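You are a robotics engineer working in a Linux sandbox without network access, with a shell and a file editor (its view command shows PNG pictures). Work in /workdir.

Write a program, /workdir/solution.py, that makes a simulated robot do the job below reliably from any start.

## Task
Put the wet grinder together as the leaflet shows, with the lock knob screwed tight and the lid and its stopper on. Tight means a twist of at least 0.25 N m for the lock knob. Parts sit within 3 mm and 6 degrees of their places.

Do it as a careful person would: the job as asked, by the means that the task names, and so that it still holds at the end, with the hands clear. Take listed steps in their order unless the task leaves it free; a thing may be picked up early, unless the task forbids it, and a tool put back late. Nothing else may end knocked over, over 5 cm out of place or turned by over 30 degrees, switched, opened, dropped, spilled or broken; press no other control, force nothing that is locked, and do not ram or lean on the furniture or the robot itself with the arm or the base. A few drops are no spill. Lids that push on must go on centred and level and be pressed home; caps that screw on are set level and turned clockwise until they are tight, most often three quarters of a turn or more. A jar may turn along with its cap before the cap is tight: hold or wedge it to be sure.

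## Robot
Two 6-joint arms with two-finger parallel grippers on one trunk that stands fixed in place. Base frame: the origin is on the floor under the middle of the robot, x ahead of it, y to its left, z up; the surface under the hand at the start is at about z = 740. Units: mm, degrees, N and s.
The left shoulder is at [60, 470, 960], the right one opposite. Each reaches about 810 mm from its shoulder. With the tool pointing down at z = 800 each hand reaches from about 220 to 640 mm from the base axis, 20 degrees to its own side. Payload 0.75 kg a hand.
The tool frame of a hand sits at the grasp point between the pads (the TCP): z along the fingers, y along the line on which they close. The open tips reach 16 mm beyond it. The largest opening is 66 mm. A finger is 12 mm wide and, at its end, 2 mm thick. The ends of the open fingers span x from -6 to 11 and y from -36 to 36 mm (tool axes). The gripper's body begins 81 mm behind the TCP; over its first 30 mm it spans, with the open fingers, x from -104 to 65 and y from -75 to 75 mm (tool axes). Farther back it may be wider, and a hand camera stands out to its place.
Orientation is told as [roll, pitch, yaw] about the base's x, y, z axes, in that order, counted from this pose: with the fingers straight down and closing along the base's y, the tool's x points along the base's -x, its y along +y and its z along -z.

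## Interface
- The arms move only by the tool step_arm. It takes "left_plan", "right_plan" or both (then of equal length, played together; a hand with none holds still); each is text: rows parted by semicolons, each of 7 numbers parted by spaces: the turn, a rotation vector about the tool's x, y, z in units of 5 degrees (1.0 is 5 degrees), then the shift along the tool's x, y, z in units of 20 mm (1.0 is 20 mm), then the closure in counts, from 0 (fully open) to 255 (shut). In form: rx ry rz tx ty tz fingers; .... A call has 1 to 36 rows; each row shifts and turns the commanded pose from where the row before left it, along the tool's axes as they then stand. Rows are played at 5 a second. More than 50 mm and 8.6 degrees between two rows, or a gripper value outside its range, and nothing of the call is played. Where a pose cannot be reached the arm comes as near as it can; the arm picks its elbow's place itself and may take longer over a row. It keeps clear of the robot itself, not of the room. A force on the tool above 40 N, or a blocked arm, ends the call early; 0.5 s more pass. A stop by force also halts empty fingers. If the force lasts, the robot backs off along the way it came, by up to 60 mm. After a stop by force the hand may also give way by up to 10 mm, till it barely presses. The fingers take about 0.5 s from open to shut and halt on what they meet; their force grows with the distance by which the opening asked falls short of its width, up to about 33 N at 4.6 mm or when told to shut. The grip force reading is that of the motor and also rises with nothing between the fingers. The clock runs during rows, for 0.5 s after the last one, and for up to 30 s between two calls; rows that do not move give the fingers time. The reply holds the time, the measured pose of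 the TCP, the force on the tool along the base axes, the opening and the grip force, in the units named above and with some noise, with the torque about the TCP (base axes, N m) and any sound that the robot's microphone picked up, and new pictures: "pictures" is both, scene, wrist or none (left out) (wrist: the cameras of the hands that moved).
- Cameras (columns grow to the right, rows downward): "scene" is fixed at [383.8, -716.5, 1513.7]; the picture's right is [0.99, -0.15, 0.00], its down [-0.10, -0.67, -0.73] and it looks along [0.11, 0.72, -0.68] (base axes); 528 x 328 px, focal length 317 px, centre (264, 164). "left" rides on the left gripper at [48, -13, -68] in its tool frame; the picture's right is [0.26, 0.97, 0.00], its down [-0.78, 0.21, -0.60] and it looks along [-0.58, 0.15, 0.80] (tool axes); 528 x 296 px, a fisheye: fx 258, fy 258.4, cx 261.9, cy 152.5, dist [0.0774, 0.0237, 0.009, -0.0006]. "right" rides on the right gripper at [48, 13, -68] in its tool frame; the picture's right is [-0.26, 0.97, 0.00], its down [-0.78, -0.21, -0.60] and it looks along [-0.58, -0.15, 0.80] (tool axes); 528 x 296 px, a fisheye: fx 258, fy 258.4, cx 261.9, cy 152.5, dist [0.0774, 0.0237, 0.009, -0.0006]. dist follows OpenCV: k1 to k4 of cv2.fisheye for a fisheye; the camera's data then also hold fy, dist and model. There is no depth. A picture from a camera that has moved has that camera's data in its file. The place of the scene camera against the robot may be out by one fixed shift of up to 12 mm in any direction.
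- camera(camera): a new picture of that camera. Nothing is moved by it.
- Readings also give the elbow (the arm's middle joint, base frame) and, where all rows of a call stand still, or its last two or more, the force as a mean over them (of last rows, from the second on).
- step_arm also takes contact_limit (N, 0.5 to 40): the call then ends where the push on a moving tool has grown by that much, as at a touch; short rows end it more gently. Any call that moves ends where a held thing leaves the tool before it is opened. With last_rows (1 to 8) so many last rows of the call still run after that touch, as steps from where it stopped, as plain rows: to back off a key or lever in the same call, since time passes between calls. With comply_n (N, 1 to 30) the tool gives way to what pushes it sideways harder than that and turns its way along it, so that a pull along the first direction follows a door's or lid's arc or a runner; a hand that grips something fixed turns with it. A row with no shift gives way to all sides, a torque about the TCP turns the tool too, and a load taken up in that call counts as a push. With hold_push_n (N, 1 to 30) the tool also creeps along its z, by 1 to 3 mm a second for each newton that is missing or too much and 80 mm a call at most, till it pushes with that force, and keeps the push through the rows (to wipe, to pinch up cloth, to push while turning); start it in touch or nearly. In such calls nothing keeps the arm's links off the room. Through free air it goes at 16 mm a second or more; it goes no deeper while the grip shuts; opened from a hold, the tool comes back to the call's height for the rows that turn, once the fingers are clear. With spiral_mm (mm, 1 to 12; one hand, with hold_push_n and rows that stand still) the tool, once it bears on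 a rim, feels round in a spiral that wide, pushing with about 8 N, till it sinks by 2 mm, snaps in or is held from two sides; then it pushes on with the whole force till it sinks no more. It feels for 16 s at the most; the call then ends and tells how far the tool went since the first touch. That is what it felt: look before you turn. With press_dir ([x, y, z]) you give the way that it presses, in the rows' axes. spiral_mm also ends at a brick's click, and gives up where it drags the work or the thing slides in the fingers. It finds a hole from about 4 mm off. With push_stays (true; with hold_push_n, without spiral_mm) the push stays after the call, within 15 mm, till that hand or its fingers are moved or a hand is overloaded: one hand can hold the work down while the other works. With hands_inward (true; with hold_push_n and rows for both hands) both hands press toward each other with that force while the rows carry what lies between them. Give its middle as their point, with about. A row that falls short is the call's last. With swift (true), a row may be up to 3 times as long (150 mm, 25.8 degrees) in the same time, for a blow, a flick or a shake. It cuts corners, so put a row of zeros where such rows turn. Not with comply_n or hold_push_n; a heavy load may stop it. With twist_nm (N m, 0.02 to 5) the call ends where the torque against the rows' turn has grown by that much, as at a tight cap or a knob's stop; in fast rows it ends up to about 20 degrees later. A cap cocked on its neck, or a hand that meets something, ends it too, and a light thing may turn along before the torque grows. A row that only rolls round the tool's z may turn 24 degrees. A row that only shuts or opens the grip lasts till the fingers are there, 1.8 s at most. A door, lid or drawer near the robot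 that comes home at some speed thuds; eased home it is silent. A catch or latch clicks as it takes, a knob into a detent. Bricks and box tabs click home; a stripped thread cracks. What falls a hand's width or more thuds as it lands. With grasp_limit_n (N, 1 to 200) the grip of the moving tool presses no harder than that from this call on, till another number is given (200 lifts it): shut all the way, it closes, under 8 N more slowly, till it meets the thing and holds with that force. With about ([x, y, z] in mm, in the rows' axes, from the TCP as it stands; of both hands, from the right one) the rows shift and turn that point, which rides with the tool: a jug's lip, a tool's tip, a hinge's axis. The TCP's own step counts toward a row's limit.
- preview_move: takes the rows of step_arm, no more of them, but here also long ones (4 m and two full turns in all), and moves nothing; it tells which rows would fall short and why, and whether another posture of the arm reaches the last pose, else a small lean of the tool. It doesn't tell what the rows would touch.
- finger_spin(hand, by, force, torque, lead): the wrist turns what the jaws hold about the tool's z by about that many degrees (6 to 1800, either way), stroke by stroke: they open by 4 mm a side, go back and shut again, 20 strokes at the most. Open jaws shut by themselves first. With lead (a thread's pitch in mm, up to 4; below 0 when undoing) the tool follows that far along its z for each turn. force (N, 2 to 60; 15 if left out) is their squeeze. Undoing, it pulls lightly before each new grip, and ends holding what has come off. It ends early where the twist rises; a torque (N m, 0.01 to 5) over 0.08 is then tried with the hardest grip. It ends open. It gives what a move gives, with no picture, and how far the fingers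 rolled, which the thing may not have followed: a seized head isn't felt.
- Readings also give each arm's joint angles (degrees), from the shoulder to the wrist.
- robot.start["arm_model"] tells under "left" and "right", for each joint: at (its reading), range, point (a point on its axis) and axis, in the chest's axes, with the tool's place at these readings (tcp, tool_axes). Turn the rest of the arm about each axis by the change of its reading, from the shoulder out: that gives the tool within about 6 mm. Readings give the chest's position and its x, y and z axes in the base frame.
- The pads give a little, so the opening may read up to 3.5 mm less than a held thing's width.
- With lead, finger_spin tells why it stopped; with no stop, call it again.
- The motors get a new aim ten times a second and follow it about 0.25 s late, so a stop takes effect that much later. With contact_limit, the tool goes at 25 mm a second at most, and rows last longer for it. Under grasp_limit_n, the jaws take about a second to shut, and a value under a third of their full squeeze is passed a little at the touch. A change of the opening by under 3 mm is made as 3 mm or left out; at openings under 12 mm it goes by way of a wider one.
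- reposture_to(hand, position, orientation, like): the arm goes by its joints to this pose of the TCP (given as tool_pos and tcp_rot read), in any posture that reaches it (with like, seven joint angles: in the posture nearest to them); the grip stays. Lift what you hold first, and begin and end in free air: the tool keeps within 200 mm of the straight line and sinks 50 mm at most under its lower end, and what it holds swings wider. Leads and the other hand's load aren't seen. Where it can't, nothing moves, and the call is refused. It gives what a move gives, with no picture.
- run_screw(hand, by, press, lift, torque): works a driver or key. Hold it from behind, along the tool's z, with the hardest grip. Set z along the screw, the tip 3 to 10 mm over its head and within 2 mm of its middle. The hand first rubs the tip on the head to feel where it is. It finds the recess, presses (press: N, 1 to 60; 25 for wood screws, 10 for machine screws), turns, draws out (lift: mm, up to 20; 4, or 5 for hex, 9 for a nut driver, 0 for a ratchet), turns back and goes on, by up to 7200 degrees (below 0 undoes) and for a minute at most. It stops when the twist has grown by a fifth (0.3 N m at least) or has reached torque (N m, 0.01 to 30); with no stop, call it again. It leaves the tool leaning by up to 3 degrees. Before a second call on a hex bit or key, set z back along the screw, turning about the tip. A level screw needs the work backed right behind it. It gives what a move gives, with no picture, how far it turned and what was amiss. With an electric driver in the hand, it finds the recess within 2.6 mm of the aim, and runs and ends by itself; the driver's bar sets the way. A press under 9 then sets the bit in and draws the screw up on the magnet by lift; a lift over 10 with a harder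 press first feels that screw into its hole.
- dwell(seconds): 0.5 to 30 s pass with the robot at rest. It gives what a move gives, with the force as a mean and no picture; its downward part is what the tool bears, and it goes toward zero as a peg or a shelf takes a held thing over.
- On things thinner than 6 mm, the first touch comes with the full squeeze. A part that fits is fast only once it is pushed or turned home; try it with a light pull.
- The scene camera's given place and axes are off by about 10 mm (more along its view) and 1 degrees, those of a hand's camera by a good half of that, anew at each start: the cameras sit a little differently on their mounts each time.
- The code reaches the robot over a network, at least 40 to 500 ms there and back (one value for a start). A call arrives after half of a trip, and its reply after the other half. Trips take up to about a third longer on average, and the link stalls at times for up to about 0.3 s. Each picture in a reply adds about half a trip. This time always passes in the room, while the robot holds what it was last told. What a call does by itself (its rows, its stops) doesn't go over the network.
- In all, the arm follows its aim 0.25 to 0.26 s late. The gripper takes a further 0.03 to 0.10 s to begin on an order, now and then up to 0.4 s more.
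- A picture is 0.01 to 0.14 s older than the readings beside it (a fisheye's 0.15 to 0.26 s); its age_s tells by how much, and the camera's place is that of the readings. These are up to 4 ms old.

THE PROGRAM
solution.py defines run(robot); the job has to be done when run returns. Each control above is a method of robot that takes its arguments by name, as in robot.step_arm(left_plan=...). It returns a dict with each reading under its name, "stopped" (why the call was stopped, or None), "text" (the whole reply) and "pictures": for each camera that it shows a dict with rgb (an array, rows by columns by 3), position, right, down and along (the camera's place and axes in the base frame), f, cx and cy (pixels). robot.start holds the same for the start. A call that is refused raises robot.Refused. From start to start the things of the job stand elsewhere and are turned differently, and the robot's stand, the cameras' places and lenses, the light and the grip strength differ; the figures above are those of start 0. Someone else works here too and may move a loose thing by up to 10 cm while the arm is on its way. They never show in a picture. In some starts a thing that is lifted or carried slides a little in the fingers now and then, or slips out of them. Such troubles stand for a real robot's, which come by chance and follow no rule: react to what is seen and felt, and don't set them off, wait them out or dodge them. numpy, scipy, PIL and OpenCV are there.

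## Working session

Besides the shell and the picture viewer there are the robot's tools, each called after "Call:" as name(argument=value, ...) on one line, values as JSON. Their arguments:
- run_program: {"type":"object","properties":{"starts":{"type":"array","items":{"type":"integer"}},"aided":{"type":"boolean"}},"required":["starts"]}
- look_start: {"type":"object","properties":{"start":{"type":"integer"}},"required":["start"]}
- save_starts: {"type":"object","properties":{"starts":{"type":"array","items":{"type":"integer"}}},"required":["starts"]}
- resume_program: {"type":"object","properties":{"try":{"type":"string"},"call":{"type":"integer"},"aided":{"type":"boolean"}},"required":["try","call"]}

Start 0 reads:
t: 0.0
left_tool_pos: [300.7, 188.3, 1109.2]
left_tcp_rot: [0.9, 0.7, 0.0]
left_ft_force: [0.4, 1.1, 0.2]
left_wrist_torque: [-0.01, -0.03, 0.02]
left_opening: 66.0
left_grip_force: 0.1
left_joint angles: [49.5, 3.8, 0.0, 75.9, 0.0, 101.5, 49.4]
left_elbow: [112.0, 410.1, 1255.1]
right_tool_pos: [340.4, -90.3, 1011.8]
right_tcp_rot: [-1.0, 0.7, 0.2]
right_ft_force: [0.1, -0.1, 0.7]
right_wrist_torque: [-0.01, -0.01, -0.02]
right_opening: 66.0
right_grip_force: 0.2
right_joint angles: [53.6, 24.0, 0.0, 65.8, 0.0, 91.5, 53.3]
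right_elbow: [165.0, -328.1, 1209.7]
chest position: [0.1, 0.1, 960.0]
chest axes: [[1.0, 0.0, 0.0], [0.0, 1.0, 0.0], [0.0, 0.0, 1.0]]
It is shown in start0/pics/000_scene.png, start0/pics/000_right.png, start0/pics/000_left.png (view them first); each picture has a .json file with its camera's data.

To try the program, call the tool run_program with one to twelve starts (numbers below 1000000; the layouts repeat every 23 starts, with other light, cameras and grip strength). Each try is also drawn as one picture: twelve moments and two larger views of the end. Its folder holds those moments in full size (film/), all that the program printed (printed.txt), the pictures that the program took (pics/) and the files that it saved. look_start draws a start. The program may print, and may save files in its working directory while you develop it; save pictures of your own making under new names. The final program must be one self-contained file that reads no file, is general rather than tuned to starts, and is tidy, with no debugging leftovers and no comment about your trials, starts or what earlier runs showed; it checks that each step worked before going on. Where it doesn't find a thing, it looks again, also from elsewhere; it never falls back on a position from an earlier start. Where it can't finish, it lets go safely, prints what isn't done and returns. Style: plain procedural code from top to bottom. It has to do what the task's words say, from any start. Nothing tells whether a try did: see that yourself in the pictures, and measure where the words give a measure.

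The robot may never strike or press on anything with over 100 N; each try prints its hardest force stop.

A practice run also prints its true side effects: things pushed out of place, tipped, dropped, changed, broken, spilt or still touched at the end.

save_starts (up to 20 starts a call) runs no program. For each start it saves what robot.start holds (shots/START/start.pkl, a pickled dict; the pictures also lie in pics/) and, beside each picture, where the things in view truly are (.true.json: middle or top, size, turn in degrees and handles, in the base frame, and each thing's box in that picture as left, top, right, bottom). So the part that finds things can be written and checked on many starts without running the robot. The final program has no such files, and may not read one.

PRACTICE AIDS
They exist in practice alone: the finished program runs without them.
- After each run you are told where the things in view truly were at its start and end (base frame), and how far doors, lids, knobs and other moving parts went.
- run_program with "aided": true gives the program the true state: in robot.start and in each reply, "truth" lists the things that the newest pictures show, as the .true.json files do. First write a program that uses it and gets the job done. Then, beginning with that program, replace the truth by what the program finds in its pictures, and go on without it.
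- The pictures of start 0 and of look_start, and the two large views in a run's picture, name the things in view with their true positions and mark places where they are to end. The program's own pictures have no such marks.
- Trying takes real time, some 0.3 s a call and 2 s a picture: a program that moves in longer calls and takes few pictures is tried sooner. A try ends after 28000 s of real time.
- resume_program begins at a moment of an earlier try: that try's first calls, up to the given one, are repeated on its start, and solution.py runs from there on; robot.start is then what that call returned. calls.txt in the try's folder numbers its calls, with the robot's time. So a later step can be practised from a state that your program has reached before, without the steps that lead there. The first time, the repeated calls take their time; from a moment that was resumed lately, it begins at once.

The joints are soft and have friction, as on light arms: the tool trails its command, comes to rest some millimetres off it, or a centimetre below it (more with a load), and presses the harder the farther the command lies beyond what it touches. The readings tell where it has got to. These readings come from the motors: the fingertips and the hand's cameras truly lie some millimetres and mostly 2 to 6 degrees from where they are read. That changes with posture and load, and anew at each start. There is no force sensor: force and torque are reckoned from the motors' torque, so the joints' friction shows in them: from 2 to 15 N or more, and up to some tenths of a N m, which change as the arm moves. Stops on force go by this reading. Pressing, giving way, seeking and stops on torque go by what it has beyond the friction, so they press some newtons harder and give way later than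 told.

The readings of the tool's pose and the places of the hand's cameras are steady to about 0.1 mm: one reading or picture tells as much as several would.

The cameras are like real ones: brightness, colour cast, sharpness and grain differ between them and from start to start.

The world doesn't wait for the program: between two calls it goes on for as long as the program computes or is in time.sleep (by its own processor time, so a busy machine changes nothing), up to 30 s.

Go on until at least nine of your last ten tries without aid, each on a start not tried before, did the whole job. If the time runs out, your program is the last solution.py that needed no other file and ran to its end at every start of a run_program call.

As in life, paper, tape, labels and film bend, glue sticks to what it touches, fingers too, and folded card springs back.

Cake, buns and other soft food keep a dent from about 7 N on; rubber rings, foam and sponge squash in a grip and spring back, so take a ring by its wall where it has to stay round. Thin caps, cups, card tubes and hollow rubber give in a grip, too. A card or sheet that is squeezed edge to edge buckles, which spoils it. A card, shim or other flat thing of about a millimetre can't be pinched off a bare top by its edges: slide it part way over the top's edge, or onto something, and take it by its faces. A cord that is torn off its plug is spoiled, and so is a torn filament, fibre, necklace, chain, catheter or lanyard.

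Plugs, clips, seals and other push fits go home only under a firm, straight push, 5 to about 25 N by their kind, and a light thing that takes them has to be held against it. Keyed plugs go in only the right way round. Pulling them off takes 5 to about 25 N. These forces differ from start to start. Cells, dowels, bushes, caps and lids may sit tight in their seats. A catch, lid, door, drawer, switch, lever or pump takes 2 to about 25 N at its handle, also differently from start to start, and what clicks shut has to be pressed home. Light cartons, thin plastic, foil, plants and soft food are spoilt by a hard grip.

```bash
cd /workdir; ls -laR . | head -50; cat start0/pics/*.json; nproc; free -g
```

```text
.:
total 16
drwxr-xr-x  4 agent agent 4096 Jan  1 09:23 .
drwxr-xr-x 22 root  root  4096 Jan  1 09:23 ..
drwxr-xr-x  2 agent agent 4096 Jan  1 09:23 pics
drwxr-xr-x  3 agent agent 4096 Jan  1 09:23 start0

./pics:
total 8
drwxr-xr-x 2 agent agent 4096 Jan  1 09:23 .
drwxr-xr-x 4 agent agent 4096 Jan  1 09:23 ..

./start0:
total 12
drwxr-xr-x 3 agent agent 4096 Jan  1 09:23 .
drwxr-xr-x 4 agent agent 4096 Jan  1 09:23 ..
drwxr-xr-x 2 agent agent 4096 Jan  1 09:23 pics

./start0/pics:
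total 792
drwxr-xr-x 2 agent agent   4096 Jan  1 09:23 .
drwxr-xr-x 3 agent agent   4096 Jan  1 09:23 ..
-rw-r--r-- 1 agent agent    270 Jan  1  1970 000_left.json
-rw-r--r-- 1 agent agent 242225 Jan  1  1970 000_left.png
-rw-r--r-- 1 agent agent    269 Jan  1  1970 000_right.json
-rw-r--r-- 1 agent agent 270001 Jan  1  1970 000_right.png
-rw-r--r-- 1 agent agent    197 Jan  1  1970 000_scene.json
-rw-r--r-- 1 agent agent 274318 Jan  1  1970 000_scene.png
{"position": [253.6, 175.2, 1177.6], "right": [-0.2564, 0.9664, 0.0188], "down": [0.7835, 0.1964, 0.5895], "along": [0.566, 0.1659, -0.8076], "f": 258.0, "cx": 261.9, "cy": 152.5, "fy": 258.4, "dist": [0.0774, 0.0237, 0.009, -0.0006], "model": "fisheye", "age_s": 0.199}{"position": [293.7, -74.9, 1078.8], "right": [0.2502, 0.968, -0.0191], "down": [0.784, -0.191, 0.5906], "along": [0.568, -0.1628, -0.8067], "f": 258.0, "cx": 261.9, "cy": 152.5, "fy": 258.4, "dist": [0.0774, 0.0237, 0.009, -0.0006], "model": "fisheye", "age_s": 0.191}{"position": [383.8, -716.5, 1513.7], "right": [0.9881, -0.1539, 0.0], "down": [-0.1046, -0.6716, -0.7335], "along": [0.1129, 0.7247, -0.6797], "f": 317.1, "cx": 264.0, "cy": 164.0, "age_s": 0.104}2
               total        used        free      shared  buff/cache   available
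Mem:               3           0           3           0           0           3
Swap:              0           0           0
```

View /workdir/start0/pics/000_scene.png

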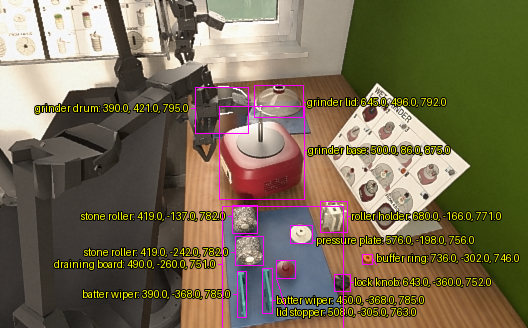

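View /workdir/start0/pics/000_right.png

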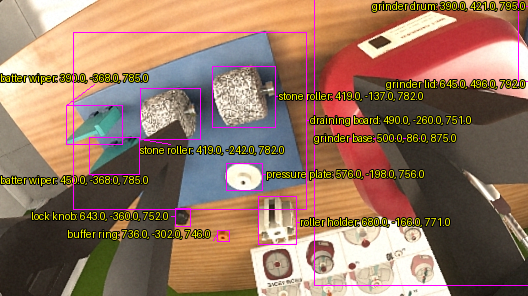

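View /workdir/start0/pics/000_left.png

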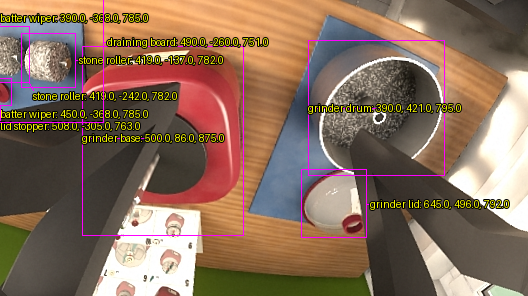

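Call:
save_starts(starts=[0,1,2,3,4,5,6,7,8,9,10,11])

```text
shots/0: start.pkl, pics/000_scene.true.json, pics/000_right.true.json, pics/000_left.true.json
shots/1: start.pkl, pics/000_scene.true.json, pics/000_right.true.json, pics/000_left.true.json
shots/2: start.pkl, pics/000_scene.true.json, pics/000_right.true.json, pics/000_left.true.json
shots/3: start.pkl, pics/000_scene.true.json, pics/000_right.true.json, pics/000_left.true.json
shots/4: start.pkl, pics/000_scene.true.json, pics/000_right.true.json, pics/000_left.true.json
shots/5: start.pkl, pics/000_scene.true.json, pics/000_right.true.json, pics/000_left.true.json
shots/6: start.pkl, pics/000_scene.true.json, pics/000_right.true.json, pics/000_left.true.json
shots/7: start.pkl, pics/000_scene.true.json, pics/000_right.true.json, pics/000_left.true.json
shots/8: start.pkl, pics/000_scene.true.json, pics/000_right.true.json, pics/000_left.true.json
shots/9: start.pkl, pics/000_scene.true.json, pics/000_right.true.json, pics/000_left.true.json
shots/10: start.pkl, pics/000_scene.true.json, pics/000_right.true.json, pics/000_left.true.json
shots/11: start.pkl, pics/000_scene.true.json, pics/000_right.true.json, pics/000_left.true.json
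```

Call:
look_start(start=1)

```text
t: 0.0
left_tool_pos: [308.3, 174.3, 1118.8]
left_tcp_rot: [0.8, 0.7, -0.1]
left_ft_force: [-0.1, -0.1, 0.2]
left_wrist_torque: [-0.02, 0.0, -0.03]
left_opening: 65.9
left_grip_force: 0.0
left_joint angles: [50.0, 7.4, 0.0, 69.3, 0.0, 104.3, 49.8]
left_elbow: [122.9, 395.0, 1250.2]
right_tool_pos: [369.3, -194.3, 1013.4]
right_tcp_rot: [-0.8, 0.9, 0.4]
right_ft_force: [-1.2, 0.2, -0.5]
right_wrist_torque: [0.01, 0.03, -0.02]
right_opening: 65.9
right_grip_force: 0.0
right_joint angles: [41.7, 11.9, 0.0, 83.6, 0.0, 85.8, 41.3]
right_elbow: [149.9, -390.0, 1241.1]
chest position: [0.0, -0.0, 960.0]
chest axes: [[1.0, 0.0004, 0.0], [-0.0004, 1.0, 0.0], [0.0, 0.0, 1.0]]
pictures: runs/002_start1/pics/000_scene.png, runs/002_start1/pics/000_right.png, runs/002_start1/pics/000_left.png
```

```bash
cd /workdir; ls -R shots/0 runs; cat shots/0/pics/000_scene.true.json; echo; python3 -c "
import pickle
d=pickle.load(open('shots/0/start.pkl','rb'))
for k,v in d.items():
    if k!='pictures': print(k,':',v)
for k,v in d['pictures'].items(): print(k,{a:(b if a!='rgb' else b.shape) for a,b in v.items()})
"; python3 -V; pip list 2>/dev/null
```

```text
runs:
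002_start1

runs/002_start1:
pics

runs/002_start1/pics:
000_left.json
000_left.png
000_right.json
000_right.png
000_scene.json
000_scene.png

shots/0:
pics
start.pkl

shots/0/pics:
000_left.json
000_left.png
000_left.true.json
000_right.json
000_right.png
000_right.true.json
000_scene.json
000_scene.png
000_scene.true.json
{"time_s": 0.0, "things": [{"name": "grinder base", "centre": [500.0, 86.0, 875.0], "size": [248.0, 252.0, 270.0], "yaw": -76.0, "tilt": 0, "foot_top_z": [740.0, 1009.0], "box": [219, 106, 304, 199]}, {"name": "grinder drum", "centre": [390.0, 421.0, 795.0], "size": [213.0, 213.0, 95.0], "yaw": 86.0, "tilt": 0, "foot_top_z": [748.0, 843.0], "box": [195, 87, 248, 133]}, {"name": "roller holder", "centre": [680.0, -166.0, 771.0], "size": [63.0, 63.0, 62.0], "yaw": 92.0, "tilt": 0, "foot_top_z": [740.0, 802.0], "box": [320, 201, 347, 232]}, {"name": "stone roller", "centre": [419.0, -137.0, 782.0], "size": [67.0, 68.0, 68.0], "yaw": -90.0, "tilt": 6, "foot_top_z": [744.0, 819.0], "box": [232, 205, 257, 233]}, {"name": "batter wiper", "centre": [390.0, -368.0, 785.0], "size": [78.0, 18.0, 74.0], "yaw": -90.0, "tilt": 0, "foot_top_z": [748.0, 822.0], "box": [237, 271, 246, 317]}, {"name": "stone roller", "centre": [419.0, -242.0, 782.0], "size": [67.0, 68.0, 68.0], "yaw": -90.0, "tilt": 6, "foot_top_z": [744.0, 819.0], "box": [235, 236, 263, 265]}, {"name": "batter wiper", "centre": [450.0, -368.0, 785.0], "size": [78.0, 18.0, 74.0], "yaw": -90.0, "tilt": 0, "foot_top_z": [748.0, 822.0], "box": [262, 268, 272, 313]}, {"name": "pressure plate", "centre": [576.0, -198.0, 756.0], "size": [62.0, 62.0, 16.0], "yaw": 180.0, "tilt": 0, "foot_top_z": [748.0, 764.0], "box": [290, 225, 312, 243]}, {"name": "buffer ring", "centre": [736.0, -302.0, 746.0], "size": [24.0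, 23.0, 12.0], "yaw": -155.0, "tilt": 0, "foot_top_z": [740.0, 752.0], "box": [362, 254, 372, 264]}, {"name": "grinder lid", "centre": [645.0, 496.0, 792.0], "size": [216.0, 216.0, 88.0], "yaw": 73.0, "tilt": 0, "foot_top_z": [748.0, 836.0], "box": [254, 85, 303, 117]}, {"name": "lid stopper", "centre": [508.0, -305.0, 763.0], "size": [48.0, 48.0, 30.0], "yaw": 90.0, "tilt": 0, "foot_top_z": [748.0, 778.0], "box": [276, 260, 295, 278]}, {"name": "lock knob", "centre": [643.0, -360.0, 752.0], "size": [38.0, 38.0, 24.0], "yaw": 77.0, "tilt": 0, "foot_top_z": [740.0, 764.0], "box": [334, 274, 350, 291]}, {"name": "draining board", "centre": [490.0, -260.0, 751.0], "size": [330.0, 270.0, 22.0], "yaw": -90.0, "tilt": 0, "foot_top_z": [740.0, 762.0], "box": [222, 206, 343, 328]}]}
stopped : None
text : t: 0.0
left_tool_pos: [300.7, 188.3, 1109.2]
left_tcp_rot: [0.9, 0.7, 0.0]
left_ft_force: [0.4, 1.1, 0.2]
left_wrist_torque: [-0.01, -0.03, 0.02]
left_opening: 66.0
left_grip_force: 0.1
left_joint angles: [49.5, 3.8, 0.0, 75.9, 0.0, 101.5, 49.4]
left_elbow: [112.0, 410.1, 1255.1]
right_tool_pos: [340.4, -90.3, 1011.8]
right_tcp_rot: [-1.0, 0.7, 0.2]
right_ft_force: [0.1, -0.1, 0.7]
right_wrist_torque: [-0.01, -0.01, -0.02]
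right_opening: 66.0
right_grip_force: 0.2
right_joint angles: [53.6, 24.0, 0.0, 65.8, 0.0, 91.5, 53.3]
right_elbow: [165.0, -328.1, 1209.7]
chest position: [0.1, 0.1, 960.0]
chest axes: [[1.0, 0.0, 0.0], [0.0, 1.0, 0.0], [0.0, 0.0, 1.0]]
t : 0.0
left_tool_pos : [300.7, 188.3, 1109.2]
left_tcp_rot : [0.9, 0.7, 0.0]
left_ft_force : [0.4, 1.1, 0.2]
left_wrist_torque : [-0.01, -0.03, 0.02]
left_opening : 66.0
left_grip_force : 0.1
left_joint angles : [49.5, 3.8, 0.0, 75.9, 0.0, 101.5, 49.4]
left_elbow : [112.0, 410.1, 1255.1]
right_tool_pos : [340.4, -90.3, 1011.8]
right_tcp_rot : [-1.0, 0.7, 0.2]
right_ft_force : [0.1, -0.1, 0.7]
right_wrist_torque : [-0.01, -0.01, -0.02]
right_opening : 66.0
right_grip_force : 0.2
right_joint angles : [53.6, 24.0, 0.0, 65.8, 0.0, 91.5, 53.3]
right_elbow : [165.0, -328.1, 1209.7]
chest position : [0.1, 0.1, 960.0]
chest axes : [[1.0, 0.0, 0.0], [0.0, 1.0, 0.0], [0.0, 0.0, 1.0]]
arm_model : {'left': {'at': [49.49, 3.82, 0.0, 75.9, 0.01, 101.46, 49.41], 'range': [[-175.0, 175.0], [-104.0, 70.0], [0.0, 0.0], [2.0, 178.0], [-175.0, 175.0], [-105.0, 126.0], [-175.0, 175.0]], 'point': [[60.0, 470.0, -48.0], [60.0, 470.0, 0.0], [60.0, 470.0, 0.0], [111.6, 409.6, 295.4], [239.4, 260.0, 331.1], [303.3, 185.2, 348.9], [301.9, 186.8, 244.2]], 'axis': [[0.0, 0.0, -1.0], [0.7603, 0.6496, 0.0], [0.0, 0.0, 0.0], [0.7603, 0.6496, 0.0], [-0.6391, 0.7481, -0.1784], [0.7603, 0.6495, -0.0002], [0.0135, -0.0155, 0.9998]], 'slides': [False, False, False, False, False, False, False], 'tcp': [300.7, 188.3, 149.2], 'tool_axes': [[-0.9999, 0.0006, 0.0127], [0.0008, 0.9999, 0.0155], [-0.0127, 0.0155, -0.9998]]}, 'right': {'at': [53.57, 23.97, 0.0, 65.75, 0.01, 91.49, 53.27], 'range': [[-175.0, 175.0], [-104.0, 70.0], [0.0, 0.0], [2.0, 178.0], [-175.0, 175.0], [-105.0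, 126.0], [-175.0, 175.0]], 'point': [[60.0, -470.0, -48.1], [60.0, -470.0, 0.0], [60.0, -470.0, 0.0], [164.7, -328.1, 249.9], [283.5, -167.2, 250.9], [342.9, -86.8, 251.4], [341.5, -88.6, 146.6]], 'axis': [[0.0, 0.0, 1.0], [-0.8046, 0.5939, 0.0], [0.0, 0.0, 0.0], [-0.8046, 0.5939, 0.0], [0.5939, 0.8046, 0.0048], [-0.8046, 0.5939, 0.0001], [-0.0127, -0.0171, -0.9998]], 'slides': [False, False, False, False, False, False, False], 'tcp': [340.4, -90.2, 51.7], 'tool_axes': [[-0.9999, -0.0043, 0.012], [-0.0045, 0.9998, -0.017], [-0.0119, -0.0171, -0.9998]]}}
scene {'position': array([ 383.8, -716.5, 1513.7]), 'right': array([ 0.9881, -0.1539,  0.    ]), 'down': array([-0.1046, -0.6716, -0.7335]), 'along': array([ 0.1129,  0.7247, -0.6797]), 'f': 317.1, 'cx': 264.0, 'cy': 164.0, 'age_s': 0.104, 'rgb': (328, 528, 3)}
right {'position': array([ 293.7,  -74.9, 1078.8]), 'right': array([ 0.2502,  0.968 , -0.0191]), 'down': array([ 0.784 , -0.191 ,  0.5906]), 'along': array([ 0.568 , -0.1628, -0.8067]), 'f': 258.0, 'cx': 261.9, 'cy': 152.5, 'fy': 258.4, 'dist': array([ 0.0774,  0.0237,  0.009 , -0.0006]), 'model': 'fisheye', 'age_s': 0.191, 'rgb': (296, 528, 3)}
left {'position': array([ 253.6,  175.2, 1177.6]), 'right': array([-0.2564,  0.9664,  0.0188]), 'down': array([0.7835, 0.1964, 0.5895]), 'along': array([ 0.566 ,  0.1659, -0.8076]), 'f': 258.0, 'cx': 261.9, 'cy': 152.5, 'fy': 258.4, 'dist': array([ 0.0774,  0.0237,  0.009 , -0.0006]), 'model': 'fisheye', 'age_s': 0.199, 'rgb': (296, 528, 3)}
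Python 3.13.15
```

View /workdir/runs/002_start1/pics/000_scene.png

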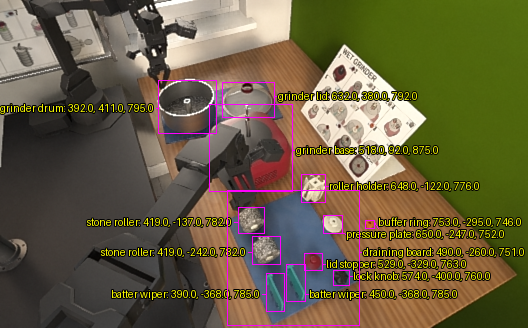

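Call:
save_starts(starts=[12,13,14,15,16,17,18,19,20,21,22,23,24,25,26,27,28,29,30,31])

```text
shots/12: start.pkl, pics/000_scene.true.json, pics/000_right.true.json, pics/000_left.true.json
shots/13: start.pkl, pics/000_scene.true.json, pics/000_right.true.json, pics/000_left.true.json
shots/14: start.pkl, pics/000_scene.true.json, pics/000_right.true.json, pics/000_left.true.json
shots/15: start.pkl, pics/000_scene.true.json, pics/000_right.true.json, pics/000_left.true.json
shots/16: start.pkl, pics/000_scene.true.json, pics/000_right.true.json, pics/000_left.true.json
shots/17: start.pkl, pics/000_scene.true.json, pics/000_right.true.json, pics/000_left.true.json
shots/18: start.pkl, pics/000_scene.true.json, pics/000_right.true.json, pics/000_left.true.json
shots/19: start.pkl, pics/000_scene.true.json, pics/000_right.true.json, pics/000_left.true.json
shots/20: start.pkl, pics/000_scene.true.json, pics/000_right.true.json, pics/000_left.true.json
shots/21: start.pkl, pics/000_scene.true.json, pics/000_right.true.json, pics/000_left.true.json
shots/22: start.pkl, pics/000_scene.true.json, pics/000_right.true.json, pics/000_left.true.json
shots/23: start.pkl, pics/000_scene.true.json, pics/000_right.true.json, pics/000_left.true.json
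shots/24: start.pkl, pics/000_scene.true.json, pics/000_right.true.json, pics/000_left.true.json
shots/25: start.pkl, pics/000_scene.true.json, pics/000_right.true.json, pics/000_left.true.json
shots/26: start.pkl, pics/000_scene.true.json, pics/000_right.true.json, pics/000_left.true.json
shots/27: start.pkl, pics/000_scene.true.json, pics/000_right.true.json, pics/000_left.true.json
shots/28: start.pkl, pics/000_scene.true.json, pics/000_right.true.json, pics/000_left.true.json
shots/29: start.pkl, pics/000_scene.true.json, pics/000_right.true.json, pics/000_left.true.json
shots/30: start.pkl, pics/000_scene.true.json, pics/000_right.true.json, pics/000_left.true.json
shots/31: start.pkl, pics/000_scene.true.json, pics/000_right.true.json, pics/000_left.true.json
```

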